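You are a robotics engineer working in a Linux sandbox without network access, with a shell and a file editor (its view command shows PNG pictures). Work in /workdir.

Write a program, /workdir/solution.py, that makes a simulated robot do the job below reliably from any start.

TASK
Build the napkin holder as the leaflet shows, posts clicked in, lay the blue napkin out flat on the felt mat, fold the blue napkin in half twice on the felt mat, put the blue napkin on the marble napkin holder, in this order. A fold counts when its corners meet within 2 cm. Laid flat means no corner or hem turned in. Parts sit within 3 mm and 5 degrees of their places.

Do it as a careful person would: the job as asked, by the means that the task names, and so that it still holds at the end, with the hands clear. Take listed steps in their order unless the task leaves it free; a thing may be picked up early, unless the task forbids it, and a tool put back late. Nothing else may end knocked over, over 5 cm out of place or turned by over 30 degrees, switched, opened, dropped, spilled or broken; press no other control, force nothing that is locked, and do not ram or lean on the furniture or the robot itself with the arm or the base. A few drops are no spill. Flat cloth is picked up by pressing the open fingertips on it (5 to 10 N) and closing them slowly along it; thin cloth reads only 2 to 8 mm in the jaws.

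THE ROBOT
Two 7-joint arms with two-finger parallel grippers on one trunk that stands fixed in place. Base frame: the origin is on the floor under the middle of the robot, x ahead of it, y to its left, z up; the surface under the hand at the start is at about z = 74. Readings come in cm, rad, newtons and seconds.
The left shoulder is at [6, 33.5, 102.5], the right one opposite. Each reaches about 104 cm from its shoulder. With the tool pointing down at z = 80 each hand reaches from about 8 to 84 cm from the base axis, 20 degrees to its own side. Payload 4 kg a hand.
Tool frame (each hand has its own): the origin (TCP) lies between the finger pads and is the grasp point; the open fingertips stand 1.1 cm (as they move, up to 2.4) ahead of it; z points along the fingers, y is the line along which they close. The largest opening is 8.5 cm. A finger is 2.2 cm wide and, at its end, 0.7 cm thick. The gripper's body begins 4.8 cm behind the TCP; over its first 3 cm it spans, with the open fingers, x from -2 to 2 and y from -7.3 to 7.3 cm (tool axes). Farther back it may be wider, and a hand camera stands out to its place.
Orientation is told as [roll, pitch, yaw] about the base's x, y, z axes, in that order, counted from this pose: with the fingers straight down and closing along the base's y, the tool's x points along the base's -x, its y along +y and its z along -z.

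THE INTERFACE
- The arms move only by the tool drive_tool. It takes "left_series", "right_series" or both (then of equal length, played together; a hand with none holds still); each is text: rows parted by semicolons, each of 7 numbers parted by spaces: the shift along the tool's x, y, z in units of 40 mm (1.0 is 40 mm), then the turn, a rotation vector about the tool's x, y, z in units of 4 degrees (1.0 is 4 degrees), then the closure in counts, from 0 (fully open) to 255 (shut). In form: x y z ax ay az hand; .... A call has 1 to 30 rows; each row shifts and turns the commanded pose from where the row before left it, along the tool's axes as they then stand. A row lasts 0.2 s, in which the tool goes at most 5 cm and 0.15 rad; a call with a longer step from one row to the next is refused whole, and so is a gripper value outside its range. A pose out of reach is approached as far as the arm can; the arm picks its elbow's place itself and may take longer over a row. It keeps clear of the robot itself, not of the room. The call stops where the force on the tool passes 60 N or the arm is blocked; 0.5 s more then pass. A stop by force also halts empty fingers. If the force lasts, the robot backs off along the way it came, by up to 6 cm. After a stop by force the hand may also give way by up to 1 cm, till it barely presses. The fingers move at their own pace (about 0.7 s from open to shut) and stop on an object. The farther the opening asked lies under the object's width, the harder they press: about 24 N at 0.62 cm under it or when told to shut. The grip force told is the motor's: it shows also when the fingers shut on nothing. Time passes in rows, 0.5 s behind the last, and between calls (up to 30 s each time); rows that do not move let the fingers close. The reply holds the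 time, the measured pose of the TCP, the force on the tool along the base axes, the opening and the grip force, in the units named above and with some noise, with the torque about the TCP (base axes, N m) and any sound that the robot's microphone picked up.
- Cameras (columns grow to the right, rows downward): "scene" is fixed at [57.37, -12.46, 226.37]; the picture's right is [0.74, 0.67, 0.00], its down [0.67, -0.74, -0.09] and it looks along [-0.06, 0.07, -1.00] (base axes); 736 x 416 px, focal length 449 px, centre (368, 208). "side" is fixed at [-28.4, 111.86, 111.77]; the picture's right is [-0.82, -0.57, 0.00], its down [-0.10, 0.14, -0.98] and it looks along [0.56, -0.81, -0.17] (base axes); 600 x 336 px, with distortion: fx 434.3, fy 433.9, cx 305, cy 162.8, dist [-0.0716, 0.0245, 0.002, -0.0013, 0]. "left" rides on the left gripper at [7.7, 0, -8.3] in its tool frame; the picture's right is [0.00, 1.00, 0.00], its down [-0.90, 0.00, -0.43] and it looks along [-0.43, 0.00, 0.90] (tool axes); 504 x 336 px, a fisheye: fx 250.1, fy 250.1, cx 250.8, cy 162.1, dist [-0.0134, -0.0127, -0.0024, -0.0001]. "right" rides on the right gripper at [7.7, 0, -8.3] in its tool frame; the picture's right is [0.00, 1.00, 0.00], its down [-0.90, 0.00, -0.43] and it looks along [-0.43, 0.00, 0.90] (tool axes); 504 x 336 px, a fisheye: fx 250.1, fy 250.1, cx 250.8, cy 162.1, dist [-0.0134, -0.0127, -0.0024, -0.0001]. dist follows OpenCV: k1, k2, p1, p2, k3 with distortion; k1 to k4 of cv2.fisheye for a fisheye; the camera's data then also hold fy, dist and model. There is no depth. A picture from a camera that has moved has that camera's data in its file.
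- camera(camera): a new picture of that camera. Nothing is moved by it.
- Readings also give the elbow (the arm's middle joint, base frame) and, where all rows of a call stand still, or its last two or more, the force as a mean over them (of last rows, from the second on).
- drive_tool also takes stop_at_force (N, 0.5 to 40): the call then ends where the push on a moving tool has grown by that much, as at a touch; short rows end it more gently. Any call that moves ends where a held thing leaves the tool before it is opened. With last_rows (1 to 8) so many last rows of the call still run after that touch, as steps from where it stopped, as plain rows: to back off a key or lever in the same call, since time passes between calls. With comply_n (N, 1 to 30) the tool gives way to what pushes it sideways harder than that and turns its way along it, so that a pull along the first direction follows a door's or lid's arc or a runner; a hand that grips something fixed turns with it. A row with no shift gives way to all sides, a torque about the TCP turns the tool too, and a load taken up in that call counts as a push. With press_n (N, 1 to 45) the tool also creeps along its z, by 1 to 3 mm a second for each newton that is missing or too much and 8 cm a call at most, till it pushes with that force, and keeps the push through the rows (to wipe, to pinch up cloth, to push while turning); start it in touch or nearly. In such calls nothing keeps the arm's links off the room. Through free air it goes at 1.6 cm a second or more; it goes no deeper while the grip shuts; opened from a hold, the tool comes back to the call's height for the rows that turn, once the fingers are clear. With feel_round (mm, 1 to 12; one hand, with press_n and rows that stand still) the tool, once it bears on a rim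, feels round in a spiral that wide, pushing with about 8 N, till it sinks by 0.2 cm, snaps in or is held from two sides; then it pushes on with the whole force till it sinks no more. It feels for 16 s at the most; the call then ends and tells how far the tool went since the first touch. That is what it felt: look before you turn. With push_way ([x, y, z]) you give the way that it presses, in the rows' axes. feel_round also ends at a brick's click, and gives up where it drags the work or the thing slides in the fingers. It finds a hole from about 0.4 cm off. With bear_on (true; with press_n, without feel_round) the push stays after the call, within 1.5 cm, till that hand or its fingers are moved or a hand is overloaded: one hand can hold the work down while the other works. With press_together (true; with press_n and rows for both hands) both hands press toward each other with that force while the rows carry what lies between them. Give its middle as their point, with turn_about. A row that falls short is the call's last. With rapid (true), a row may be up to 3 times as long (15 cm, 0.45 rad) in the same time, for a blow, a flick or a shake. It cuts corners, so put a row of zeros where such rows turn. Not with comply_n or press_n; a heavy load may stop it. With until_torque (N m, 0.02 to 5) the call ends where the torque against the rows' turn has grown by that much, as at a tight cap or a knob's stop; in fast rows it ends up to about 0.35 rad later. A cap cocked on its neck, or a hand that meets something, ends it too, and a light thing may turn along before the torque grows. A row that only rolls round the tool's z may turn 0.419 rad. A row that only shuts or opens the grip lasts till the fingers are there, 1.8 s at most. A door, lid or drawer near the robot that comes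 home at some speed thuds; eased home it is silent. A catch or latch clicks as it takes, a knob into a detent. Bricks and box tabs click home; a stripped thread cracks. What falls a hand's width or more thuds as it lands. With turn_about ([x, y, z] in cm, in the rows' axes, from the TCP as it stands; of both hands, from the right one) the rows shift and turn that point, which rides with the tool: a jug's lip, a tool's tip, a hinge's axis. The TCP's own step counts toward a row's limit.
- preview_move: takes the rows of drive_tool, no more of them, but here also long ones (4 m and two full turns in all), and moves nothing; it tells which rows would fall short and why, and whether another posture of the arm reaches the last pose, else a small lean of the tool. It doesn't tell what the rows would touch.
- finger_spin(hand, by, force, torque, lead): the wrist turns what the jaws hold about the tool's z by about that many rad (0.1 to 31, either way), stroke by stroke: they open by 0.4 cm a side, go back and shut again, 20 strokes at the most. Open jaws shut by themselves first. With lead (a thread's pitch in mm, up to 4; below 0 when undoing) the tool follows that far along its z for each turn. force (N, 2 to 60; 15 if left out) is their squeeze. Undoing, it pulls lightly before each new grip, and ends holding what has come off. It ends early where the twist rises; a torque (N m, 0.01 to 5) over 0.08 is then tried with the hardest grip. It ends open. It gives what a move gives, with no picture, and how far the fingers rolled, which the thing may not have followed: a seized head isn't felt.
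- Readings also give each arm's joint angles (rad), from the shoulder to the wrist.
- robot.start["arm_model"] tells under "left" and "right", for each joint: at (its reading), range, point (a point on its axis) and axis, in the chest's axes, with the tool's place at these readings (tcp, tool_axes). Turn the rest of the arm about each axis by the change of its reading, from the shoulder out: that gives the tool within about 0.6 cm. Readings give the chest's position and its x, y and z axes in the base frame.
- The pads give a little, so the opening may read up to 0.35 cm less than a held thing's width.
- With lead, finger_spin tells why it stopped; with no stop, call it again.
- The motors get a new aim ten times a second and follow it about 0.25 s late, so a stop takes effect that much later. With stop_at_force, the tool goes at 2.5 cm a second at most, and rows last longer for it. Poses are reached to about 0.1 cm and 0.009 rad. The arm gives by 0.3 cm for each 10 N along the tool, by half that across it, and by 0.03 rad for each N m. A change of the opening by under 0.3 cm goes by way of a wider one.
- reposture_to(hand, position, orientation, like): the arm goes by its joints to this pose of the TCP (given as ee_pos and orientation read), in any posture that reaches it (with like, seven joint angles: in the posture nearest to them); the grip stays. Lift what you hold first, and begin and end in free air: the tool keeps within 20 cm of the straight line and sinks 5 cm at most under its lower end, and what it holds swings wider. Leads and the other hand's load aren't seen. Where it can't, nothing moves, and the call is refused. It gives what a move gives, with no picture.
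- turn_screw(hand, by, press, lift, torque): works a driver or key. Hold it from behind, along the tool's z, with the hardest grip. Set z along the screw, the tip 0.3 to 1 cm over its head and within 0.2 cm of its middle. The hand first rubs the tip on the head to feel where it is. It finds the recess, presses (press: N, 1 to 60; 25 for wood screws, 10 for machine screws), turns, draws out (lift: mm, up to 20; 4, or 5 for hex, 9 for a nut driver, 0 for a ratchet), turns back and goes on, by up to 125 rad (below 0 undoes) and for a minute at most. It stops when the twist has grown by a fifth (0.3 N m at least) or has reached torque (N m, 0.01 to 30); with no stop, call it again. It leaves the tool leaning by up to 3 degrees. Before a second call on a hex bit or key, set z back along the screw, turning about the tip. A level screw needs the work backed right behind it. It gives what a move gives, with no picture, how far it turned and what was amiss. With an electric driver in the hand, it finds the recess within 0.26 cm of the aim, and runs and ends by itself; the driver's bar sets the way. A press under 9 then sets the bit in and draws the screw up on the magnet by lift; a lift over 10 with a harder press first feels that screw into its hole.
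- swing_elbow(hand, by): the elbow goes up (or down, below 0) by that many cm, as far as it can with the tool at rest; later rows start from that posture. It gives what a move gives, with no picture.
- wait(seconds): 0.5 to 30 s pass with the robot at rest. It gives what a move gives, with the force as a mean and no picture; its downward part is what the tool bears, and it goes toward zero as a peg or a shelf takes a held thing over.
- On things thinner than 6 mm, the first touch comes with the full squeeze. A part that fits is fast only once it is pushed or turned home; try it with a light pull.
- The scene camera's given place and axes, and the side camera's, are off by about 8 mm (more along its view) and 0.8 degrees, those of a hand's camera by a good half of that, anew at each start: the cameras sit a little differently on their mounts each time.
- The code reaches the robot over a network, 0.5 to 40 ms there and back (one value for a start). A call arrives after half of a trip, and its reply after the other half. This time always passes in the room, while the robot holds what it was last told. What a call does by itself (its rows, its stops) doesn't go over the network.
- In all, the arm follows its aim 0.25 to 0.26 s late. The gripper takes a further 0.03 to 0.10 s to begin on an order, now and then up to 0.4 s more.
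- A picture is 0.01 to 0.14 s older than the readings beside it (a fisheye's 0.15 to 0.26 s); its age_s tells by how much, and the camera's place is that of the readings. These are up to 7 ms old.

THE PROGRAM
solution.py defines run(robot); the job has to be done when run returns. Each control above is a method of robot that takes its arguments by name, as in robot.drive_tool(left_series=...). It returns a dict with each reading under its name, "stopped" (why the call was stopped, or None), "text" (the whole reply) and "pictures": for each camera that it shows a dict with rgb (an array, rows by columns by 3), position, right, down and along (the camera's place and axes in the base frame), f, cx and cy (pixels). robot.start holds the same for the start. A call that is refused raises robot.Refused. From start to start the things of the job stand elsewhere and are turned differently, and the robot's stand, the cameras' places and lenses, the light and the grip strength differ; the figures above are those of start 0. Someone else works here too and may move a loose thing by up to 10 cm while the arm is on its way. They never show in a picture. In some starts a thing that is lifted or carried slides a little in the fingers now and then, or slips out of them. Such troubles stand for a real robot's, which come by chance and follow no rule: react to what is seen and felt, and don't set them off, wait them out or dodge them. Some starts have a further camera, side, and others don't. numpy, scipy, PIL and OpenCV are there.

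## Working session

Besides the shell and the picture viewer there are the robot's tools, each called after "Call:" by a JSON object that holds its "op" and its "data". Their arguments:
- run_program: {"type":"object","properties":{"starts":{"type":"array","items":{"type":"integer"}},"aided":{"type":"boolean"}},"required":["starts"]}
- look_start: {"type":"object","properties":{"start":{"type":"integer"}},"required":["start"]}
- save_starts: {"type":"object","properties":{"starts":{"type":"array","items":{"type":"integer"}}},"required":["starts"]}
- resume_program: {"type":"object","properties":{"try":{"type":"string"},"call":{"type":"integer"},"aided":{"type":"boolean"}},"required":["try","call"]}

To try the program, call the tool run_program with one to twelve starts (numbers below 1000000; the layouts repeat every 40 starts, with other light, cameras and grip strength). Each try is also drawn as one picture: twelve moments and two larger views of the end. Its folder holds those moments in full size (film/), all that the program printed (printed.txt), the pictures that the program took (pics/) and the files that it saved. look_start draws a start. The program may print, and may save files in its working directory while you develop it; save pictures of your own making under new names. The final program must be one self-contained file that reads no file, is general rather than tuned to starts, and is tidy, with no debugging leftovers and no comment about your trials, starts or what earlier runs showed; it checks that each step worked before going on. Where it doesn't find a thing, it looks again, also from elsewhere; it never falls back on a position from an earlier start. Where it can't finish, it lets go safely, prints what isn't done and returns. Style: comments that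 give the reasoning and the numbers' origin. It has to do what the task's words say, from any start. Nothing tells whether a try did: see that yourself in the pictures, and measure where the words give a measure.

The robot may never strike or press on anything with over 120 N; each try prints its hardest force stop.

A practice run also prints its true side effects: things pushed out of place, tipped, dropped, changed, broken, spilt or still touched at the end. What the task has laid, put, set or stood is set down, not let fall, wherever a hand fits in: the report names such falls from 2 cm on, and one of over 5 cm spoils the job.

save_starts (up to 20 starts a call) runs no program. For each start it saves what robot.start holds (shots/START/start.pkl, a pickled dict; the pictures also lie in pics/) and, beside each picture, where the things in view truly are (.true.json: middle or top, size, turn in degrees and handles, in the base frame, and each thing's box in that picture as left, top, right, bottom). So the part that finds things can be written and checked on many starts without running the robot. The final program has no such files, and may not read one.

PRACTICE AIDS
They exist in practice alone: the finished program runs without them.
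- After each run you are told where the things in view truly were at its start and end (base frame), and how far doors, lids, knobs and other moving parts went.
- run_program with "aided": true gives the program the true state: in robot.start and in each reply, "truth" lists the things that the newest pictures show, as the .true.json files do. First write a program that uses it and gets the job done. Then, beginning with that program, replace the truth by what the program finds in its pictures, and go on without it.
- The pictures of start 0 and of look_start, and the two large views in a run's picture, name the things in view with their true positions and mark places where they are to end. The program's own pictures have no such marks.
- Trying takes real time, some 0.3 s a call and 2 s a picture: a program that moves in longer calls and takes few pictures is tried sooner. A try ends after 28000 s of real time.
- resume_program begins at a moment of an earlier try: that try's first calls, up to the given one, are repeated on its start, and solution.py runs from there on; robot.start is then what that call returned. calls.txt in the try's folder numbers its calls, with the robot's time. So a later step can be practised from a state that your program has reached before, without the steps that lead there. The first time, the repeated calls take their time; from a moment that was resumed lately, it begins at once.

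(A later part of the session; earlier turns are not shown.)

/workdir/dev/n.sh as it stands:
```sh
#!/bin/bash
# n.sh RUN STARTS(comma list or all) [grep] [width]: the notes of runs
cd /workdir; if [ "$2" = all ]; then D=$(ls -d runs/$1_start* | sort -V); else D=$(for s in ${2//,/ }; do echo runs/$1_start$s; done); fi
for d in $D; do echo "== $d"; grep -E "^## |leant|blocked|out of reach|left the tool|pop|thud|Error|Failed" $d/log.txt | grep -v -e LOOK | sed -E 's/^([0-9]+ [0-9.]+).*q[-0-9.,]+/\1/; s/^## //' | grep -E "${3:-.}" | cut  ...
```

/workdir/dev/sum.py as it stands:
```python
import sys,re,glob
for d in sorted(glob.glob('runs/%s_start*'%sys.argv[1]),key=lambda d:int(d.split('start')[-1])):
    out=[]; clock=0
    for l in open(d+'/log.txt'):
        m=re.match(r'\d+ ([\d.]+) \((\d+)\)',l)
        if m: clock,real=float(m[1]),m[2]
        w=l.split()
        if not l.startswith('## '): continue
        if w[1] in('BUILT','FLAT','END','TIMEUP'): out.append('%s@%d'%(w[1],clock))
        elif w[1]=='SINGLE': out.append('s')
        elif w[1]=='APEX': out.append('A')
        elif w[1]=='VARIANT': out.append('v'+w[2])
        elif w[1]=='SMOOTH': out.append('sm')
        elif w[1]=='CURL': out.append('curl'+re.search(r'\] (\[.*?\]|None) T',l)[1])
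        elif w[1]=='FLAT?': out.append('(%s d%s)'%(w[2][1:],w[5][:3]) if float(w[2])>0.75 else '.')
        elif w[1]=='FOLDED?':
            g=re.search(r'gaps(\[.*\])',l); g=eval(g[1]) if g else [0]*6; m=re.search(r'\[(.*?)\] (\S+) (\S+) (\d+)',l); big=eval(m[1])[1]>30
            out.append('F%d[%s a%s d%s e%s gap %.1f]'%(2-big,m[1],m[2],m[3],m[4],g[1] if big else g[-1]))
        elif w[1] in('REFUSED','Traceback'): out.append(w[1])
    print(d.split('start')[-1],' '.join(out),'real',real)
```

Call:
{"op": "run_program", "data": {"starts": [1,2,3,5,11,12,15,16,18,22,0,7], "aided": true}}

```text
start 1: the program ran to its end; ended at 650 s after 426 calls; force stops 0; side effects: none; picture: runs/086_start1/film.png
truly, at the start (base frame, cm): brass rail middle [63.0, -22.7, 75.0], turned -171.0 degrees; brass rail middle [56.7, -2.1, 75.0], turned -150.0 degrees; brass post middle [78.1, -34.2, 78.3], turned 89.0 degrees; brass post middle [78.0, -39.7, 78.3], turned 89.0 degrees; brass post middle [77.9, -45.2, 78.3], turned 89.0 degrees; brass post middle [77.9, -50.7, 78.3], turned 89.0 degrees; blue napkin middle [71.1, 32.0, 75.9], its own corners [[64.8, 30.7, 74.3], [72.5, 20.6, 74.2], [68.6, 38.1, 77.1], [67.8, 43.5, 74.1]], 19% lying open; felt mat top [62.8, -3.0, 74.5], turned -90.0 degrees; marble napkin holder top [58.5, -40.0, 75.5], turned -90.0 degrees; napkin holder middle [58.5, -40.0, 75.4], turned -90.0 degrees; post block middle [78.0, -42.4, 74.8], turned -1.0 degrees; napkin holder leaflet middle [92.9, -33.1, 87.3], turned -93.0 degrees
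truly, at the end (base frame, cm): brass rail middle [58.4, -51.7, 82.3], turned 180.0 degrees; brass rail middle [58.5, -28.3, 82.3], turned 180.0 degrees; brass post middle [46.8, -51.7, 79.5], turned 24.0 degrees; brass post middle [46.8, -28.3, 79.5], turned 24.0 degrees; brass post middle [70.2, -28.3, 79.5], turned 89.0 degrees; brass post middle [70.2, -51.7, 79.5], turned 89.0 degrees; blue napkin middle [57.8, -39.8, 75.8], its own corners [[48.9, -31.6, 75.8], [49.0, -31.7, 75.7], [49.1, -30.9, 76.0], [48.9, -31.1, 75.8]], 25% lying open; felt mat top [62.8, -3.0, 74.5], turned -90.0 degrees; marble napkin holder top [58.5, -40.0, 75.5], turned -90.0 degrees; napkin holder middle [58.5, -40.0, 75.4], turned -90.0 degrees
All steps are done.

start 2: the program ran to its end; ended at 723 s after 502 calls; force stops 0; side effects: none; picture: runs/086_start2/film.png
truly, at the start (base frame, cm): brass rail middle [61.9, -22.0, 75.0], turned -1.0 degrees; brass rail middle [65.7, -9.9, 75.0], turned 15.0 degrees; brass post middle [76.2, -34.3, 78.3], turned 98.0 degrees; brass post middle [77.0, -39.7, 78.3], turned 98.0 degrees; brass post middle [77.8, -45.2, 78.3], turned 98.0 degrees; brass post middle [78.6, -50.6, 78.3], turned 98.0 degrees; blue napkin middle [65.0, 31.7, 76.0], its own corners [[57.5, 31.9, 74.7], [65.1, 20.7, 74.2], [60.7, 31.5, 79.2], [61.9, 46.1, 74.1]], 18% lying open; felt mat top [62.8, -3.0, 74.5], turned -90.0 degrees; marble napkin holder top [58.5, -40.0, 75.5], turned -90.0 degrees; napkin holder middle [58.5, -40.0, 75.4], turned -90.0 degrees; post block middle [77.4, -42.4, 74.8], turned 8.0 degrees
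truly, at the end (base frame, cm): brass rail middle [58.5, -51.7, 82.3], turned 0.0 degrees; brass rail middle [58.6, -28.3, 82.3], turned 0.0 degrees; brass post middle [46.8, -51.7, 79.5], turned 34.0 degrees; brass post middle [46.8, -28.3, 79.5], turned 33.0 degrees; brass post middle [70.2, -28.3, 79.5], turned 99.0 degrees; brass post middle [70.2, -51.7, 79.5], turned 99.0 degrees; blue napkin middle [58.0, -39.8, 75.8], its own corners [[49.1, -31.7, 75.9], [49.0, -31.5, 75.7], [48.6, -32.3, 75.7], [48.7, -31.9, 75.9]], 26% lying open; felt mat top [62.8, -3.0, 74.5], turned -90.0 degrees; marble napkin holder top [58.5, -40.0, 75.5], turned -90.0 degrees; napkin holder middle [58.5, -40.0, 75.4], turned -90.0 degrees
All steps are done.

start 3: the program ran to its end; ended at 1073 s after 689 calls; force stops 0; side effects: nh napkin on the floor; picture: runs/086_start3/film.png
truly, at the start (base frame, cm): brass rail middle [42.4, 4.8, 75.0], turned 21.0 degrees; brass rail middle [46.8, -6.3, 75.0], turned 9.0 degrees; brass post middle [65.0, -24.4, 78.3], turned 93.0 degrees; brass post middle [65.2, -29.9, 78.3], turned 93.0 degrees; brass post middle [65.4, -35.4, 78.3], turned 93.0 degrees; brass post middle [65.7, -40.9, 78.3], turned 93.0 degrees; blue napkin middle [44.2, 38.3, 76.4], its own corners [[38.2, 38.1, 74.5], [45.7, 27.9, 74.2], [41.2, 33.4, 80.0], [39.7, 52.3, 74.1]], 17% lying open; felt mat top [47.8, 2.0, 74.5], turned -90.0 degrees; marble napkin holder top [43.5, -35.0, 75.5], turned -90.0 degrees; napkin holder middle [43.5, -35.0, 75.4], turned -90.0 degrees; post block middle [65.3, -32.6, 74.8], turned 3.0 degrees; napkin holder leaflet middle [79.1, -31.0, 87.3], turned -90.0 degrees
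truly, at the end (base frame, cm): brass rail middle [43.5, -23.3, 82.3], turned 0.0 degrees; brass rail middle [43.5, -46.6, 82.3], turned 0.0 degrees; brass post middle [31.8, -46.7, 79.5], turned 27.0 degrees; brass post middle [31.8, -23.3, 79.5], turned 27.0 degrees; brass post middle [55.2, -23.3, 79.5], turned 93.0 degrees; brass post middle [55.2, -46.7, 79.5], turned 93.0 degrees; blue napkin middle [26.5, -14.5, 2.4], its own corners [[31.8, -13.0, 0.1], [22.0, -5.0, 6.8], [21.8, -8.7, 6.4], [17.7, -19.7, 0.1]], 22% lying open; felt mat top [47.8, 2.0, 74.5], turned -90.0 degrees; marble napkin holder top [43.5, -35.0, 75.5], turned -90.0 degrees; napkin holder middle [43.5, -35.0, 75.4], turned -90.0 degrees
time up

start 5: the program ran to its end; ended at 686 s after 455 calls; force stops 0; side effects: none; picture: runs/086_start5/film.png
truly, at the start (base frame, cm): brass rail middle [61.6, -20.2, 75.0], turned -177.0 degrees; brass rail middle [52.9, -9.0, 75.0], turned -162.0 degrees; brass post middle [73.8, -30.2, 78.3], turned 95.0 degrees; brass post middle [74.3, -35.6, 78.3], turned 95.0 degrees; brass post middle [74.8, -41.1, 78.3], turned 95.0 degrees; brass post middle [75.3, -46.6, 78.3], turned 95.0 degrees; blue napkin middle [63.8, 32.1, 75.9], its own corners [[57.1, 30.5, 74.1], [67.6, 22.1, 74.1], [60.9, 41.1, 76.5], [55.1, 42.0, 74.1]], 19% lying open; felt mat top [57.8, -3.0, 74.5], turned -90.0 degrees; marble napkin holder top [53.5, -40.0, 75.5], turned -90.0 degrees; napkin holder middle [53.5, -40.0, 75.4], turned -90.0 degrees; post block middle [74.6, -38.4, 74.8], turned 5.0 degrees
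truly, at the end (base frame, cm): brass rail middle [53.5, -51.7, 82.3], turned 180.0 degrees; brass rail middle [53.5, -28.3, 82.3], turned -180.0 degrees; brass post middle [41.8, -51.7, 79.5], turned 30.0 degrees; brass post middle [41.8, -28.3, 79.5], turned 30.0 degrees; brass post middle [65.2, -28.3, 79.5], turned 95.0 degrees; brass post middle [65.2, -51.7, 79.5], turned 95.0 degrees; blue napkin middle [54.9, -40.5, 75.9], its own corners [[45.7, -32.4, 75.8], [45.2, -32.9, 75.9], [45.1, -32.9, 76.0], [46.0, -32.5, 75.7]], 26% lying open; felt mat top [57.8, -3.0, 74.5], turned -90.0 degrees; marble napkin holder top [53.5, -40.0, 75.5], turned -90.0 degrees; napkin holder middle [53.5, -40.0, 75.4], turned -90.0 degrees; brass band middle [56.0, 69.0, 74.6], turned -90.0 degrees
All steps are done.

start 11: the program ran to its end; ended at 1107 s after 688 calls; force stops 0; side effects: nh napkin is still touched; picture: runs/086_start11/film.png
truly, at the start (base frame, cm): brass rail middle [52.9, -19.6, 75.0], turned 170.0 degrees; brass rail middle [43.1, -8.2, 75.0], turned -3.0 degrees; brass post middle [63.6, -31.8, 78.3], turned 94.0 degrees; brass post middle [63.9, -37.3, 78.3], turned 94.0 degrees; brass post middle [64.3, -42.8, 78.3], turned 94.0 degrees; brass post middle [64.6, -48.3, 78.3], turned 94.0 degrees; blue napkin middle [45.9, 32.5, 76.0], its own corners [[37.5, 36.5, 74.1], [42.4, 22.9, 74.2], [52.5, 40.4, 74.9], [44.2, 45.0, 74.1]], 20% lying open; felt mat top [47.8, -3.0, 74.5], turned -90.0 degrees; marble napkin holder top [43.5, -40.0, 75.5], turned -90.0 degrees; napkin holder middle [43.5, -40.0, 75.4], turned -90.0 degrees; post block middle [64.1, -40.0, 74.8], turned 4.0 degrees; napkin holder leaflet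 middle [80.3, -36.1, 87.3], turned -90.0 degrees
truly, at the end (base frame, cm): brass rail middle [43.5, -51.6, 82.3], turned -180.0 degrees; brass rail middle [43.6, -28.3, 82.3], turned 0.0 degrees; brass post middle [31.8, -51.7, 79.5], turned 20.0 degrees; brass post middle [31.8, -28.3, 79.5], turned 29.0 degrees; brass post middle [55.2, -28.3, 79.5], turned 94.0 degrees; brass post middle [55.2, -51.7, 79.5], turned 45.0 degrees; blue napkin middle [42.5, 9.2, 74.9], its own corners [[33.2, 33.3, 74.7], [58.1, 12.9, 75.2], [36.2, -15.3, 75.0], [47.7, 7.4, 74.7]], 53% lying open; felt mat top [47.8, -3.0, 74.5], turned -90.0 degrees; marble napkin holder top [43.5, -40.0, 75.5], turned -90.0 degrees; napkin holder middle [43.5, -40.0, 75.4], turned -90.0 degrees; brass band middle [46.0, 69.0, 74.6], turned -90.0 degrees; post block middle [63.9, -40.2, 74.8], turned 4.0 degrees
time up

start 12: the program ran to its end; ended at 1053 s after 637 calls; force stops 0; side effects: nh napkin is still touched; picture: runs/086_start12/film.png
truly, at the start (base frame, cm): brass rail middle [67.1, -19.4, 75.0], turned -1.0 degrees; brass rail middle [63.9, -8.0, 75.0], turned -8.0 degrees; brass post middle [76.7, -32.1, 78.3], turned 95.0 degrees; brass post middle [77.2, -37.6, 78.3], turned 95.0 degrees; brass post middle [77.7, -43.1, 78.3], turned 95.0 degrees; brass post middle [78.1, -48.5, 78.3], turned 95.0 degrees; blue napkin middle [67.6, 29.9, 75.9], its own corners [[59.8, 29.9, 74.3], [66.8, 19.0, 74.2], [68.4, 38.5, 76.7], [65.8, 42.3, 74.1]], 20% lying open; felt mat top [62.8, -8.0, 74.5], turned -90.0 degrees; marble napkin holder top [58.5, -45.0, 75.5], turned -90.0 degrees; napkin holder middle [58.5, -45.0, 75.4], turned -90.0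 degrees
truly, at the end (base frame, cm): brass rail middle [58.5, -56.7, 82.3], turned 0.0 degrees; brass rail middle [58.6, -33.2, 82.3], turned 0.0 degrees; brass post middle [46.8, -56.7, 79.5], turned 30.0 degrees; brass post middle [46.8, -33.3, 79.5], turned 30.0 degrees; brass post middle [70.2, -33.3, 79.5], turned 95.0 degrees; brass post middle [70.2, -56.7, 79.5], turned 96.0 degrees; blue napkin middle [55.6, 4.8, 75.1], its own corners [[49.8, -17.9, 74.6], [71.1, 5.8, 76.2], [48.1, 29.1, 74.5], [63.4, 1.1, 74.6]], 37% lying open; felt mat top [62.8, -8.0, 74.5], turned -90.0 degrees; marble napkin holder top [58.5, -45.0, 75.5], turned -90.0 degrees; napkin holder middle [58.5, -45.0, 75.4], turned -90.0 degrees; post block middle [77.5, -40.2, 74.8], turned 5.0 degrees
time up

start 15: the program ran to its end; ended at 734 s after 501 calls; force stops 0; side effects: none; picture: runs/086_start15/film.png
truly, at the start (base frame, cm): brass rail middle [50.8, -19.1, 75.0], turned 3.0 degrees; brass rail middle [54.7, -10.0, 75.0], turned 13.0 degrees; brass post middle [70.5, -27.2, 78.3], turned 81.0 degrees; brass post middle [69.7, -32.7, 78.3], turned 81.0 degrees; brass post middle [68.8, -38.1, 78.3], turned 81.0 degrees; brass post middle [68.0, -43.5, 78.3], turned 81.0 degrees; blue napkin middle [57.6, 32.2, 76.0], its own corners [[50.0, 33.7, 75.5], [54.3, 21.9, 74.2], [57.6, 33.1, 79.1], [58.6, 44.2, 74.3]], 20% lying open; felt mat top [52.8, -3.0, 74.5], turned -90.0 degrees; marble napkin holder top [48.5, -40.0, 75.5], turned -90.0 degrees; napkin holder middle [48.5, -40.0, 75.4], turned -90.0 degrees; post block middle [69.3, -35.4, 74.8], turned -9.0 degrees; napkin holder leaflet middle [84.4, -34.7, 87.3], turned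 -90.0 degrees
truly, at the end (base frame, cm): brass rail middle [48.5, -51.6, 82.3], turned 0.0 degrees; brass rail middle [48.6, -28.3, 82.3], turned 0.0 degrees; brass post middle [36.8, -51.7, 79.5], turned 46.0 degrees; brass post middle [36.8, -28.3, 79.5], turned 16.0 degrees; brass post middle [60.2, -28.3, 79.5], turned 81.0 degrees; brass post middle [60.2, -51.7, 79.5], turned 82.0 degrees; blue napkin middle [47.4, -39.5, 76.1], its own corners [[36.8, -31.7, 75.7], [38.6, -34.1, 75.7], [38.2, -31.4, 75.8], [38.5, -31.4, 75.7]], 25% lying open; felt mat top [52.8, -3.0, 74.5], turned -90.0 degrees; marble napkin holder top [48.5, -40.0, 75.5], turned -90.0 degrees; napkin holder middle [48.5, -40.0, 75.4], turned -90.0 degrees; brass band middle [51.0, 69.0, 74.6], turned -90.0 degrees
All steps are done.

start 16: the program ran to its end; ended at 855 s after 553 calls; force stops 0; side effects: none; picture: runs/086_start16/film.png
truly, at the start (base frame, cm): brass rail middle [51.7, -16.1, 75.0], turned 14.0 degrees; brass rail middle [54.2, -6.1, 75.0], turned -177.0 degrees; brass post middle [74.0, -34.0, 78.3], turned 81.0 degrees; brass post middle [73.2, -39.5, 78.3], turned 81.0 degrees; brass post middle [72.3, -44.9, 78.3], turned 81.0 degrees; brass post middle [71.5, -50.3, 78.3], turned 81.0 degrees; blue napkin middle [63.2, 32.7, 76.5], its own corners [[54.8, 31.2, 74.1], [63.1, 20.5, 74.1], [61.2, 28.1, 79.1], [65.2, 46.5, 74.1]], 19% lying open; felt mat top [57.8, -3.0, 74.5], turned -90.0 degrees; marble napkin holder top [53.5, -40.0, 75.5], turned -90.0 degrees; napkin holder middle [53.5, -40.0, 75.4], turned -90.0 degrees; post block middle [72.8, -42.2, 74.8], turned -9.0 degrees
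truly, at the end (base frame, cm): brass rail middle [53.5, -51.8, 82.3], turned 0.0 degrees; brass rail middle [53.4, -28.3, 82.3], turned 180.0 degrees; brass post middle [41.8, -51.7, 79.5], turned 16.0 degrees; brass post middle [41.8, -28.3, 79.5], turned 16.0 degrees; brass post middle [65.2, -28.3, 79.5], turned 81.0 degrees; brass post middle [65.2, -51.7, 79.5], turned 82.0 degrees; blue napkin middle [52.9, -39.7, 75.9], its own corners [[44.1, -30.8, 75.9], [44.0, -30.9, 75.8], [44.2, -31.1, 75.8], [44.3, -31.3, 75.7]], 25% lying open; felt mat top [57.8, -3.0, 74.5], turned -90.0 degrees; marble napkin holder top [53.5, -40.0, 75.5], turned -90.0 degrees; napkin holder middle [53.5, -40.0, 75.4], turned -90.0 degrees; brass band middle [56.0, 69.0, 74.6], turned -90.0 degrees
All steps are done.

start 18: the program ran to its end; ended at 1038 s after 654 calls; force stops 0; side effects: nh napkin is still touched; picture: runs/086_start18/film.png
truly, at the start (base frame, cm): brass rail middle [62.5, -22.7, 75.0], turned 4.0 degrees; brass rail middle [57.6, -3.1, 75.0], turned -56.0 degrees; brass post middle [74.6, -36.0, 78.3], turned 78.0 degrees; brass post middle [73.4, -41.3, 78.3], turned 78.0 degrees; brass post middle [72.3, -46.7, 78.3], turned 78.0 degrees; brass post middle [71.2, -52.1, 78.3], turned 78.0 degrees; blue napkin middle [56.4, 28.6, 75.9], its own corners [[49.7, 31.3, 74.5], [53.8, 17.5, 74.2], [59.6, 36.7, 76.5], [55.7, 44.1, 74.4]], 19% lying open; felt mat top [57.8, -8.0, 74.5], turned -90.0 degrees; marble napkin holder top [53.5, -45.0, 75.5], turned -90.0 degrees; napkin holder middle [53.5, -45.0, 75.4], turned -90.0 degrees; post block middle [72.9, -44.0, 74.8], turned -12.0 degrees; napkin holder leaflet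 middle [88.5, -36.7, 87.3], turned -91.0 degrees
truly, at the end (base frame, cm): brass rail middle [53.5, -56.6, 82.3], turned 0.0 degrees; brass rail middle [53.6, -33.3, 82.3], turned 0.0 degrees; brass post middle [41.8, -56.7, 79.5], turned 13.0 degrees; brass post middle [41.8, -33.3, 79.5], turned 14.0 degrees; brass post middle [65.2, -33.3, 79.5], turned 79.0 degrees; brass post middle [65.2, -56.7, 79.5], turned 78.0 degrees; blue napkin middle [54.5, 24.4, 75.6], its own corners [[49.9, 42.4, 74.7], [52.6, 24.2, 74.1], [59.6, 1.5, 74.6], [47.6, 23.8, 75.0]], 28% lying open; felt mat top [57.8, -8.0, 74.5], turned -90.0 degrees; marble napkin holder top [53.5, -45.0, 75.5], turned -90.0 degrees; brass band middle [56.0, 64.0, 74.6], turned -90.0 degrees; short barrel middle [67.0, 64.0, 75.4], turned -90.0 degrees; ring burr middle [55.0, 73.0, 74.7], turned -90.0 degrees; drive plate middle [71.0, 73.0, 74.6], turned -90.0 degrees
time up

start 22: the program ran to its end; ended at 1205 s after 758 calls; force stops 0; side effects: nh napkin is still touched; picture: runs/086_start22/film.png
truly, at the start (base frame, cm): brass rail middle [51.5, -5.2, 75.0], turned -1.0 degrees; brass rail middle [47.2, -16.6, 75.0], turned 16.0 degrees; brass post middle [67.2, -27.9, 78.3], turned 93.0 degrees; brass post middle [67.5, -33.4, 78.3], turned 93.0 degrees; brass post middle [67.8, -38.9, 78.3], turned 93.0 degrees; brass post middle [68.1, -44.4, 78.3], turned 93.0 degrees; blue napkin middle [53.9, 32.1, 76.0], its own corners [[45.7, 29.6, 74.1], [57.5, 21.5, 74.4], [50.8, 32.8, 79.2], [46.6, 43.6, 74.1]], 21% lying open; felt mat top [52.8, -3.0, 74.5], turned -90.0 degrees; marble napkin holder top [48.5, -40.0, 75.5], turned -90.0 degrees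; napkin holder middle [48.5, -40.0, 75.4], turned -90.0 degrees; post block middle [67.7, -36.1, 74.8], turned 3.0 degrees
truly, at the end (base frame, cm): brass rail middle [48.5, -28.4, 82.3], turned 0.0 degrees; brass rail middle [48.5, -51.8, 82.3], turned 0.0 degrees; brass post middle [36.8, -51.7, 79.5], turned 28.0 degrees; brass post middle [36.8, -28.3, 79.5], turned 28.0 degrees; brass post middle [60.2, -28.3, 79.5], turned 93.0 degrees; brass post middle [60.2, -51.7, 79.5], turned 93.0 degrees; blue napkin middle [56.5, 0.2, 93.8], its own corners [[55.8, -18.3, 107.5], [55.9, -15.5, 76.0], [58.7, 20.0, 78.5], [56.0, 15.2, 106.4]], 14% lying open; felt mat top [52.8, -3.0, 74.5], turned -90.0 degrees; marble napkin holder top [48.5, -40.0, 75.5], turned -90.0 degrees; post block middle [67.7, -36.1, 74.8], turned 3.0 degrees; napkin holder leaflet middle [83.1, -35.8, 87.3], turned -92.0 degrees; napkin holder middle [48.5, -40.0, 75.4], turned -90.0 degrees
time up

start 0: the program ran to its end; ended at 494 s after 360 calls; force stops 0; side effects: nh post4 on the floor; picture: runs/086_start0/film.png
truly, at the start (base frame, cm): brass rail middle [53.5, -14.9, 75.0], turned -4.0 degrees; brass rail middle [48.0, -5.3, 75.0], turned 11.0 degrees; brass post middle [70.0, -22.7, 78.3], turned 89.0 degrees; brass post middle [69.9, -28.2, 78.3], turned 89.0 degrees; brass post middle [69.8, -33.7, 78.3], turned 89.0 degrees; brass post middle [69.7, -39.2, 78.3], turned 89.0 degrees; blue napkin middle [52.0, 38.9, 76.4], its own corners [[44.2, 41.0, 74.7], [50.4, 28.2, 74.6], [50.4, 40.1, 80.2], [48.5, 51.8, 74.1]], 20% lying open; felt mat top [52.8, 2.0, 74.5], turned -90.0 degrees; marble napkin holder top [48.5, -35.0, 75.5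], turned -90.0 degrees; napkin holder middle [48.5, -35.0, 75.4], turned -90.0 degrees; post block middle [69.9, -30.9, 74.8], turned -1.0 degrees; napkin holder leaflet middle [84.1, -31.0, 87.3], turned -90.0 degrees
truly, at the end (base frame, cm): brass rail middle [53.5, -14.9, 75.0], turned -4.0 degrees; brass rail middle [48.0, -5.3, 75.0], turned 11.0 degrees; brass post middle [36.8, -46.7, 79.5], turned 31.0 degrees; brass post middle [36.8, -23.3, 79.5], turned 16.0 degrees; brass post middle [60.2, -23.3, 79.5], turned 89.0 degrees; brass post middle [81.9, -30.3, 0.7], turned -135.0 degrees; blue napkin middle [52.0, 38.9, 76.4], its own corners [[44.2, 41.0, 74.7], [50.4, 28.2, 74.6], [50.4, 40.1, 80.2], [48.5, 51.8, 74.1]], 20% lying open; felt mat top [52.8, 2.0, 74.5], turned -90.0 degrees; marble napkin holder top [48.5, -35.0, 75.5], turned -90.0 degrees; napkin holder middle [48.5, -35.0, 75.4], turned -90.0 degrees
Stopped: a post is not clicked in
Not done: build the holder, lay the napkin flat, fold it once, fold it twice, put it on the holder

start 7: the program ran to its end; ended at 1103 s after 664 calls; force stops 0; side effects: nh napkin is still touched; picture: runs/086_start7/film.png
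truly, at the start (base frame, cm): brass rail middle [52.3, -26.9, 75.0], turned -178.0 degrees; brass rail middle [62.4, -19.3, 75.0], turned 175.0 degrees; brass post middle [71.0, -38.6, 78.3], turned 93.0 degrees; brass post middle [71.2, -44.1, 78.3], turned 93.0 degrees; brass post middle [71.5, -49.6, 78.3], turned 93.0 degrees; brass post middle [71.7, -55.1, 78.3], turned 93.0 degrees; blue napkin middle [54.4, 21.0, 76.2], its own corners [[47.3, 24.0, 74.1], [53.2, 10.8, 74.1], [52.0, 20.9, 79.4], [53.6, 32.8, 74.1]], 17% lying open; felt mat top [57.8, -13.0, 74.5], turned -90.0 degrees; marble napkin holder top [53.5, -50.0, 75.5], turned -90.0 degrees; napkin holder middle [53.5, -50.0, 75.4], turned -90.0 degrees
truly, at the end (base frame, cm): brass rail middle [53.5, -61.8, 82.3], turned -180.0 degrees; brass rail middle [53.5, -38.3, 82.3], turned -180.0 degrees; brass post middle [41.8, -61.7, 79.5], turned 27.0 degrees; brass post middle [41.8, -38.3, 79.5], turned 28.0 degrees; brass post middle [65.2, -38.3, 79.5], turned 92.0 degrees; brass post middle [65.2, -61.7, 79.5], turned 92.0 degrees; blue napkin middle [60.8, -10.5, 93.1], its own corners [[60.8, -27.5, 106.5], [61.4, 5.6, 107.3], [65.4, 5.7, 77.4], [63.4, -27.2, 76.7]], 15% lying open; felt mat top [57.8, -13.0, 74.5], turned -90.0 degrees; marble napkin holder top [53.5, -50.0, 75.5], turned -90.0 degrees; napkin holder leaflet middle [89.5, -40.5, 87.3], turned -89.0 degrees; post block middle [71.4, -46.8, 74.8], turned 3.0 degrees; napkin holder middle [53.5, -50.0, 75.4], turned -90.0 degrees
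time up
```

```bash
cd /workdir; sed -i "s/elif w\[1\]=='SMOOTH'/elif w[1]=='EAR': out.append('ear')\n        elif w[1]=='OFF2': out.append('off'+l.split('gaps')[1].split(',')[-1].strip())\n        elif w[1]=='SMOOTH'/" dev/sum.py; python dev/sum.py 086; dev/n.sh 086 all 'SHUT|OFF2|FOLDED' 230 | grep -v "0.4[0-9] gaps.*36\.[0-9]\]$" | sed 's/T\[\[/[[/'
```

```text
0 END@493 real 499
1 BUILT@305 . s A (.97 d0.1) FLAT@454 F1[18.62, 36.83 a0.99 d1.65 e0 gap 0.4] off3.8] F2[18.75, 18.9 a1.02 d0.84 e0 gap 1.4] F2[18.6, 18.3 a1.00 d0.70 e0 gap 0.9] END@650 real 1366
2 BUILT@307 . s A (.83 d3.6) (.96 d0.2) ear (.93 d0.5) sm (.96 d0.2) (.96 d0.2) FLAT@561 F1[18.42, 36.79 a0.97 d1.55 e0 gap 0.4] off3.1] F2[18.61, 18.27 a0.99 d0.40 e0 gap 1.8] F2[18.69, 18.5 a1.02 d0.44 e0 gap 0.9] END@723 real 1591
3 BUILT@307 . s A (.88 d1.8) (.98 d0.1) curl[106] ear (.84 d1.6) (.98 d0.0) FLAT@611 F1[18.67, 36.77 a1.00 d1.53 e0 gap 0.2] off3.1] F2[19.28, 19.03 a1.04 d1.20 e0 gap 1.7] F2[18.42, 19.33 a1.00 d1.28 e0 gap 1.7] . s A (.87 d1.8) sm (.92 d2.0) sm (.94 d1.2) ear . . . TIMEUP@1073 real 2501
5 BUILT@317 . s s A (.98 d0.3) FLAT@520 F1[18.58, 36.9 a0.99 d1.72 e0 gap 0.3] off2.5] F2[18.81, 18.42 a1.00 d0.40 e0 gap 1.4] F2[18.61, 18.41 a1.00 d0.61 e0 gap 1.0] END@685 real 1436
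7 BUILT@401 . s s s A . . . s s s A . (.90 d0.6) TIMEUP@1102 real 2505
11 BUILT@384 . s s A (.78 d3.5) (.85 d0.4) (.85 d1.9) (.98 d0.2) curl[100] FLAT@781 F1[18.35, 37.15 a0.98 d1.67 e0 gap 0.3] off2.1] F2[18.74, 18.44 a1.01 d0.41 e0 gap 1.6] F2[18.62, 18.64 a1.00 d1.27 e0 gap 2.8] . s s TIMEUP@1106 real 2504
12 BUILT@361 . s A (.79 d1.9) (.94 d1.6) sm (.95 d1.1) sm (.97 d0.8) FLAT@665 F1[18.39, 37.14 a0.97 d1.60 e0 gap 3.7] off4.2] F2[18.66, 18.63 a1.00 d0.71 e0 gap 0.9] F2[19.52, 16.4 a0.89 d0.80 e0 gap 2.7] . s s TIMEUP@1052 real 2501
15 BUILT@420 . s A (.96 d0.2) FLAT@561 F1[18.59, 36.97 a0.99 d1.59 e0 gap 0.6] off3.0] F2[18.87, 19.62 a1.04 d0.80 e0 gap 2.0] F2[19.33, 18.01 a0.98 d1.21 e0 gap 3.0] END@734 real 1401
16 BUILT@306 . s s A (.96 d0.3) (.98 d0.0) ear (.93 d0.7) sm (.97 d0.6) (.97 d0.5) FLAT@607 (.90 d0.4) sm (.95 d0.2) sm (.98 d0.1) FLAT@681 F1[18.6, 37.05 a0.99 d1.68 e0 gap 0.5] off2.4] F2[19.11, 18.87 a1.03 d1.22 e0 gap 1.2] F2[18.75, 18.3 a1.01 d0.56 e0 gap 0.6] END@855 real 1766
18 BUILT@344 . s s A (.86 d0.4) sm (.91 d0.5) sm (.91 d0.4) sm (.93 d0.2) sm (.91 d0.3) (.98 d0.0) FLAT@682 F1[18.52, 37.06 a1.00 d1.72 e0 gap 0.7] off2.1] F2[18.71, 18.65 a1.01 d0.60 e0 gap 2.4] F2[19.19, 17.53 a0.84 d2.14 e0 gap 4.7] . s s TIMEUP@1038 real 2502
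22 BUILT@321 . s s A (.94 d1.9) sm (.94 d2.0) sm (.96 d1.4) sm (.96 d1.3) sm (.96 d1.3) (.99 d0.0) FLAT@653 F1[18.6, 37.45 a1.01 d1.80 e0 gap 0.5] off2.0] F2[18.75, 18.54 a1.02 d0.45 e0 gap 1.4] F2[17.97, 18.36 a0.90 d1.94 e236 gap 2.8] . s A (.78 d4.1) (.93 d0.2) sm (.99 d0.1) (.99 d0.1) FLAT@1064 F1[18.34, 37.95 a0.99 d2.10 e0 gap 1.2] . (.96 d0.0) TIMEUP@1204 real 2508
== runs/086_start0
== runs/086_start1
FOLDED? 337 [18.62, 36.83] 0.99 1.65 0 [[47.2, -19.8, 74.7], [47.3, -19.9, 74.6], [47.8, 17.1, 74.6], [47.7, 16.8, 74.8]] 0.49 gaps[0.2, 0.4, 36.6, 36.7, 36.9, 37.0]
SHUT 0.20 0.21 [[47.4, -16.3, 77.2], [50.3, -14.7, 74.6], [47.8, 17.0, 74.6], [47.7, 16.8, 74.8]] 0.4 gaps[0.3, 4.2, 31.6, 31.8, 33.2, 33.4]
OFF2 [[47.7, 16.6, 74.7], [49.2, 14.1, 75.9], [47.8, 16.9, 74.6], [48.2, 17.6, 74.8]] 0.26 gaps[0.3, 0.8, 1.1, 3.2, 3.4, 3.8]
FOLDED? 384 [18.75, 18.9] 1.02 0.84 0 [[47.7, 17.0, 74.8], [48.1, 16.5, 75.6], [47.8, 16.9, 74.6], [48.2, 17.6, 74.8]] 0.26 gaps[0.2, 0.8, 0.8, 1.0, 1.1, 1.4]
SHUT 0.35 0.34 [[47.7, 17.3, 74.8], [48.1, 16.8, 75.6], [47.7, 17.0, 74.6], [48.1, 17.8, 74.8]] 0.2 gaps[0.4, 0.6, 0.9, 1.0, 1.1, 1.3]
FOLDED? 424 [18.6, 18.3] 1.00 0.70 0 [[48.9, -31.6, 75.8], [49.0, -31.7, 75.7], [49.1, -30.9, 76.0], [48.9, -31.1, 75.8]] 0.25 gaps[0.2, 0.3, 0.5, 0.6, 0.8, 0.9]
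== runs/086_start2
FOLDED? 415 [18.42, 36.79] 0.97 1.55 0 [[48.0, 16.2, 74.6], [48.1, -20.3, 74.6], [47.9, -20.6, 74.7], [47.8, 16.3, 74.7]] 0.5 gaps[0.2, 0.4, 36.5, 36.6, 36.8, 36.9]
SHUT 0.24 0.17 [[48.0, 16.2, 74.6], [50.0, -15.9, 74.5], [48.1, -17.4, 76.7], [47.8, 16.3, 74.7]] 0.39 gaps[0.2, 3.3, 32.2, 32.3, 33.7, 33.8]
OFF2 [[47.9, 15.8, 74.6], [48.5, 13.0, 75.8], [48.0, 15.7, 75.1], [47.6, 15.8, 74.7]] 0.26 gaps[0.3, 0.5, 0.6, 2.8, 3.1, 3.1]
FOLDED? 459 [18.61, 18.27] 0.99 0.40 0 [[47.9, 15.8, 74.6], [47.6, 14.6, 75.9], [47.9, 15.7, 75.1], [47.6, 15.8, 74.7]] 0.26 gaps[0.3, 0.5, 0.5, 1.4, 1.7, 1.8]
SHUT 0.93 0.36 [[47.8, 15.8, 74.6], [47.6, 15.4, 75.9], [47.9, 16.5, 75.1], [47.6, 16.2, 74.7]] 0.2 gaps[0.5, 0.6, 0.9, 1.4, 1.4, 1.4]
FOLDED? 500 [18.69, 18.5] 1.02 0.44 0 [[49.1, -31.7, 75.9], [49.0, -31.5, 75.7], [48.6, -32.3, 75.7], [48.7, -31.9, 75.9]] 0.26 gaps[0.3, 0.4, 0.5, 0.5, 0.8, 0.9]
== runs/086_start3
FOLDED? 430 [18.67, 36.77] 1.00 1.53 0 [[43.2, -14.9, 74.6], [43.3, -15.1, 74.6], [43.3, 21.8, 74.6], [43.2, 21.9, 74.7]] 0.5 gaps[0.2, 0.2, 36.7, 36.8, 36.9, 37.0]
SHUT 0.36 0.21 [[44.3, -12.0, 76.8], [45.5, -10.2, 74.6], [43.3, 21.8, 74.6], [43.2, 21.9, 74.7]] 0.41 gaps[0.2, 3.1, 32.1, 32.2, 33.9, 34.0]
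OFF2 [[43.5, 21.8, 75.0], [44.0, 19.1, 75.9], [43.3, 21.7, 74.6], [43.3, 21.9, 74.7]] 0.26 gaps[0.2, 0.4, 0.5, 2.9, 3.0, 3.1]
FOLDED? 472 [19.28, 19.03] 1.04 1.20 0 [[43.3, 22.0, 74.9], [42.4, 21.3, 76.0], [43.3, 21.7, 74.6], [43.3, 21.9, 74.7]] 0.27 gaps[0.2, 0.2, 0.4, 1.6, 1.7, 1.7]
SHUT 0.40 0.31 [[43.3, 22.0, 75.0], [42.5, 21.3, 76.1], [43.3, 21.7, 74.6], [43.3, 22.0, 74.7]] 0.19 gaps[0.3, 0.3, 0.5, 1.5, 1.7, 1.8]
FOLDED? 511 [18.42, 19.33] 1.00 1.28 0 [[34.5, -28.0, 75.7], [34.6, -26.4, 75.7], [34.5, -27.8, 76.0], [34.2, -28.0, 75.8]] 0.26 gaps[0.3, 0.4, 0.4, 1.4, 1.6, 1.7]
== runs/086_start5
FOLDED? 373 [18.58, 36.9] 0.99 1.72 0 [[43.7, -20.1, 75.0], [43.2, 16.6, 74.7], [43.1, 16.6, 74.6], [43.9, -20.3, 74.9]] 0.5 gaps[0.1, 0.3, 36.7, 36.7, 36.9, 36.9]
SHUT 0.22 0.20 [[43.3, -15.8, 77.0], [43.2, 16.5, 74.7], [43.1, 16.5, 74.6], [44.8, -16.0, 75.6]] 0.39 gaps[0.1, 2.1, 32.4, 32.4, 32.6, 32.6]
OFF2 [[43.0, 15.9, 74.8], [43.0, 16.2, 74.7], [42.9, 16.2, 74.6], [42.8, 13.7, 74.9]] 0.26 gaps[0.1, 0.3, 0.4, 2.2, 2.5, 2.5]
FOLDED? 415 [18.81, 18.42] 1.00 0.40 0 [[42.9, 16.0, 74.7], [43.0, 16.3, 74.6], [42.9, 16.2, 74.6], [42.9, 14.9, 74.9]] 0.26 gaps[0.1, 0.2, 0.3, 1.1, 1.3, 1.4]
SHUT 0.15 0.27 [[42.9, 16.5, 74.7], [43.1, 16.6, 74.6], [43.0, 16.4, 74.6], [43.0, 15.4, 74.9]] 0.19 gaps[0.2, 0.2, 0.2, 1.0, 1.1, 1.2]
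FOLDED? 453 [18.61, 18.41] 1.00 0.61 0 [[45.7, -32.4, 75.8], [45.2, -32.9, 75.9], [45.1, -32.9, 76.0], [46.0, -32.5, 75.7]] 0.26 gaps[0.1, 0.3, 0.7, 0.8, 0.9, 1.0]
== runs/086_start7
== runs/086_start11
FOLDED? 535 [18.35, 37.15] 0.98 1.67 0 [[43.3, -20.6, 74.7], [43.3, -20.3, 74.6], [43.3, 16.0, 74.6], [43.0, 16.1, 74.6]] 0.5 gaps[0.3, 0.3, 36.3, 36.4, 36.6, 36.7]
SHUT 0.21 0.19 [[44.2, -17.7, 76.9], [45.8, -16.0, 75.2], [43.2, 15.9, 74.6], [43.0, 15.9, 74.6]] 0.4 gaps[0.2, 2.9, 32.0, 32.0, 33.7, 33.7]
OFF2 [[42.6, 16.1, 75.1], [43.3, 14.8, 76.3], [43.2, 15.8, 74.6], [42.9, 15.9, 74.6]] 0.26 gaps[0.3, 0.6, 0.8, 1.9, 2.0, 2.1]
FOLDED? 577 [18.74, 18.44] 1.01 0.41 0 [[42.6, 16.1, 75.0], [42.9, 15.5, 76.1], [43.2, 15.8, 74.6], [42.9, 15.9, 74.6]] 0.26 gaps[0.3, 0.5, 0.8, 1.3, 1.6, 1.6]
SHUT 0.34 0.30 [[42.6, 16.5, 75.0], [42.9, 16.0, 76.1], [43.2, 15.9, 74.6], [42.9, 16.2, 74.6]] 0.19 gaps[0.4, 0.6, 0.9, 1.2, 1.5, 1.5]
FOLDED? 616 [18.62, 18.64] 1.00 1.27 0 [[34.0, -31.1, 75.7], [34.2, -33.9, 75.7], [34.1, -31.6, 76.5], [33.9, -31.6, 76.3]] 0.25 gaps[0.3, 0.8, 0.9, 2.4, 2.4, 2.8]
== runs/086_start12
SHUT 0.32 0.20 [[47.5, 11.3, 74.6], [50.5, -20.3, 75.8], [48.8, -22.4, 77.0], [47.4, 11.4, 74.7]] 0.39 gaps[0.2, 3.0, 31.8, 31.9, 33.8, 33.9]
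OFF2 [[47.5, 11.3, 74.6], [48.5, 7.7, 75.0], [48.1, 11.9, 74.9], [47.4, 11.6, 74.7]] 0.25 gaps[0.3, 0.8, 0.9, 3.8, 4.1, 4.2]
FOLDED? 505 [18.66, 18.63] 1.00 0.71 0 [[47.5, 11.3, 74.6], [48.2, 11.9, 74.8], [48.0, 11.8, 74.7], [47.4, 11.5, 74.7]] 0.25 gaps[0.2, 0.2, 0.7, 0.7, 0.9, 0.9]
SHUT 0.36 0.33 [[47.5, 11.5, 74.6], [48.1, 12.4, 74.7], [48.0, 12.3, 74.7], [47.4, 11.8, 74.7]] 0.19 gaps[0.1, 0.3, 0.8, 0.9, 0.9, 1.1]
FOLDED? 546 [19.52, 16.4] 0.89 0.80 0 [[48.7, -37.4, 75.9], [48.5, -39.6, 75.7], [48.6, -40.1, 76.0], [48.8, -39.1, 75.7]] 0.22 gaps[0.6, 0.6, 1.1, 1.7, 2.2, 2.7]
== runs/086_start15
FOLDED? 416 [18.59, 36.97] 0.99 1.59 0 [[43.8, -19.9, 74.6], [43.8, -19.6, 74.6], [43.5, 17.2, 74.6], [43.3, 16.6, 74.6]] 0.48 gaps[0.3, 0.6, 36.2, 36.5, 36.8, 37.1]
SHUT 0.21 0.20 [[46.0, -15.0, 77.8], [46.0, -15.1, 74.6], [43.4, 17.1, 74.6], [43.3, 16.5, 74.6]] 0.38 gaps[0.6, 3.2, 31.7, 31.8, 32.3, 32.4]
OFF2 [[44.0, 18.0, 75.5], [44.0, 15.2, 76.6], [43.4, 17.0, 74.6], [43.4, 17.0, 74.6]] 0.25 gaps[0.0, 1.5, 1.5, 2.8, 2.8, 3.0]
FOLDED? 460 [18.87, 19.62] 1.04 0.80 0 [[43.7, 18.9, 75.0], [43.2, 17.4, 75.5], [43.4, 17.0, 74.6], [43.4, 17.0, 74.7]] 0.26 gaps[0.1, 0.9, 1.0, 1.7, 1.9, 2.0]
SHUT 0.19 0.24 [[43.6, 19.3, 75.2], [43.0, 17.9, 75.5], [43.4, 17.1, 74.6], [43.3, 17.1, 74.7]] 0.2 gaps[0.1, 1.2, 1.3, 1.6, 2.3, 2.3]
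FOLDED? 499 [19.33, 18.01] 0.98 1.21 0 [[36.8, -31.7, 75.7], [38.6, -34.1, 75.7], [38.2, -31.4, 75.8], [38.5, -31.4, 75.7]] 0.25 gaps[0.3, 1.4, 1.7, 2.7, 2.7, 3.0]
== runs/086_start16
FOLDED? 470 [18.6, 37.05] 0.99 1.68 0 [[43.2, 16.7, 75.0], [43.1, 16.5, 75.0], [43.4, -20.3, 75.1], [43.4, -20.1, 74.6]] 0.49 gaps[0.2, 0.5, 36.6, 36.8, 36.8, 37.0]
SHUT 0.21 0.18 [[43.1, 16.4, 75.0], [43.1, 16.2, 75.1], [43.3, -16.6, 76.8], [45.6, -17.3, 75.3]] 0.4 gaps[0.2, 2.8, 32.8, 33.0, 33.6, 33.8]
OFF2 [[43.1, 16.4, 74.8], [43.1, 16.3, 74.9], [42.4, 16.1, 74.7], [42.2, 14.2, 75.3]] 0.26 gaps[0.1, 0.8, 0.8, 2.0, 2.3, 2.4]
FOLDED? 513 [19.11, 18.87] 1.03 1.22 0 [[43.1, 16.4, 74.6], [43.1, 16.4, 74.7], [42.3, 16.1, 74.6], [42.5, 15.6, 75.3]] 0.26 gaps[0.1, 0.9, 0.9, 0.9, 1.2, 1.2]
SHUT 0.27 0.30 [[43.1, 16.5, 74.6], [43.1, 16.4, 74.7], [42.3, 16.2, 74.6], [42.5, 15.7, 75.3]] 0.19 gaps[0.1, 0.8, 0.9, 0.9, 1.1, 1.2]
FOLDED? 551 [18.75, 18.3] 1.01 0.56 0 [[44.1, -30.8, 75.9], [44.0, -30.9, 75.8], [44.2, -31.1, 75.8], [44.3, -31.3, 75.7]] 0.25 gaps[0.2, 0.2, 0.3, 0.3, 0.5, 0.6]
== runs/086_start18
FOLDED? 473 [18.52, 37.06] 1.00 1.72 0 [[44.3, 11.5, 74.7], [42.9, -24.5, 74.6], [42.8, -24.6, 74.7], [43.9, 12.1, 74.6]] 0.5 gaps[0.2, 0.7, 36.0, 36.1, 36.6, 36.7]
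SHUT 0.37 0.22 [[44.3, 11.5, 74.7], [45.7, -19.9, 77.3], [44.1, -21.8, 77.1], [43.9, 12.1, 74.6]] 0.39 gaps[0.7, 2.5, 31.5, 32.2, 33.4, 34.0]
OFF2 [[44.3, 11.6, 74.6], [45.1, 12.4, 75.0], [45.3, 13.4, 75.2], [43.9, 12.2, 74.6]] 0.25 gaps[0.7, 1.0, 1.2, 1.3, 1.9, 2.1]
FOLDED? 515 [18.71, 18.65] 1.01 0.60 0 [[44.3, 11.7, 74.6], [44.0, 13.5, 74.6], [45.4, 13.8, 75.1], [43.9, 12.5, 74.6]] 0.26 gaps[0.9, 1.0, 1.5, 1.8, 2.0, 2.4]
SHUT 0.24 0.31 [[44.3, 11.8, 74.6], [44.2, 13.9, 74.5], [45.5, 14.2, 74.8], [43.9, 12.7, 74.6]] 0.19 gaps[1.0, 1.2, 1.4, 2.1, 2.2, 2.7]
FOLDED? 555 [19.19, 17.53] 0.84 2.14 0 [[47.5, -36.3, 76.7], [47.3, -40.9, 75.7], [45.0, -37.5, 75.9], [46.8, -37.2, 76.0]] 0.21 gaps[1.3, 1.8, 2.9, 3.7, 4.1, 4.7]
== runs/086_start22
FOLDED? 464 [18.6, 37.45] 1.01 1.80 0 [[43.5, 16.4, 74.6], [43.3, 16.5, 75.0], [43.4, -20.4, 74.8], [43.6, -20.1, 74.6]] 0.5 gaps[0.4, 0.5, 36.5, 36.6, 36.8, 36.9]
SHUT 0.32 0.19 [[43.5, 16.4, 74.6], [43.3, 16.4, 75.0], [43.0, -16.2, 77.1], [45.4, -16.1, 74.7]] 0.4 gaps[0.4, 3.4, 32.6, 32.6, 32.7, 32.7]
OFF2 [[43.5, 16.3, 74.6], [43.4, 16.6, 74.6], [43.6, 16.5, 74.7], [44.2, 15.0, 75.6]] 0.25 gaps[0.2, 0.2, 0.3, 1.8, 1.8, 2.0]
FOLDED? 508 [18.75, 18.54] 1.02 0.45 0 [[43.5, 16.3, 74.6], [43.4, 16.6, 74.6], [43.5, 16.5, 74.7], [43.3, 15.8, 75.8]] 0.25 gaps[0.2, 0.2, 0.3, 1.3, 1.3, 1.4]
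SHUT 0.30 0.29 [[43.4, 16.3, 74.6], [43.4, 16.8, 74.6], [43.5, 16.8, 74.7], [43.4, 16.1, 75.8]] 0.19 gaps[0.1, 0.5, 0.5, 1.2, 1.3, 1.4]
FOLDED? 547 [17.97, 18.36] 0.90 1.94 236 [[39.7, -31.0, 75.7], [39.2, -31.2, 75.7], [39.4, -31.7, 75.7], [39.6, -33.8, 75.7]] 0.22 gaps[0.5, 0.5, 0.8, 2.1, 2.6, 2.8]
FOLDED? 700 [18.34, 37.95] 0.99 2.10 0 [[44.0, -20.3, 75.2], [43.8, -19.6, 75.0], [44.4, 17.3, 74.8], [45.1, 16.3, 74.7]] 0.5 gaps[0.8, 1.2, 35.9, 36.6, 36.9, 37.6]
```

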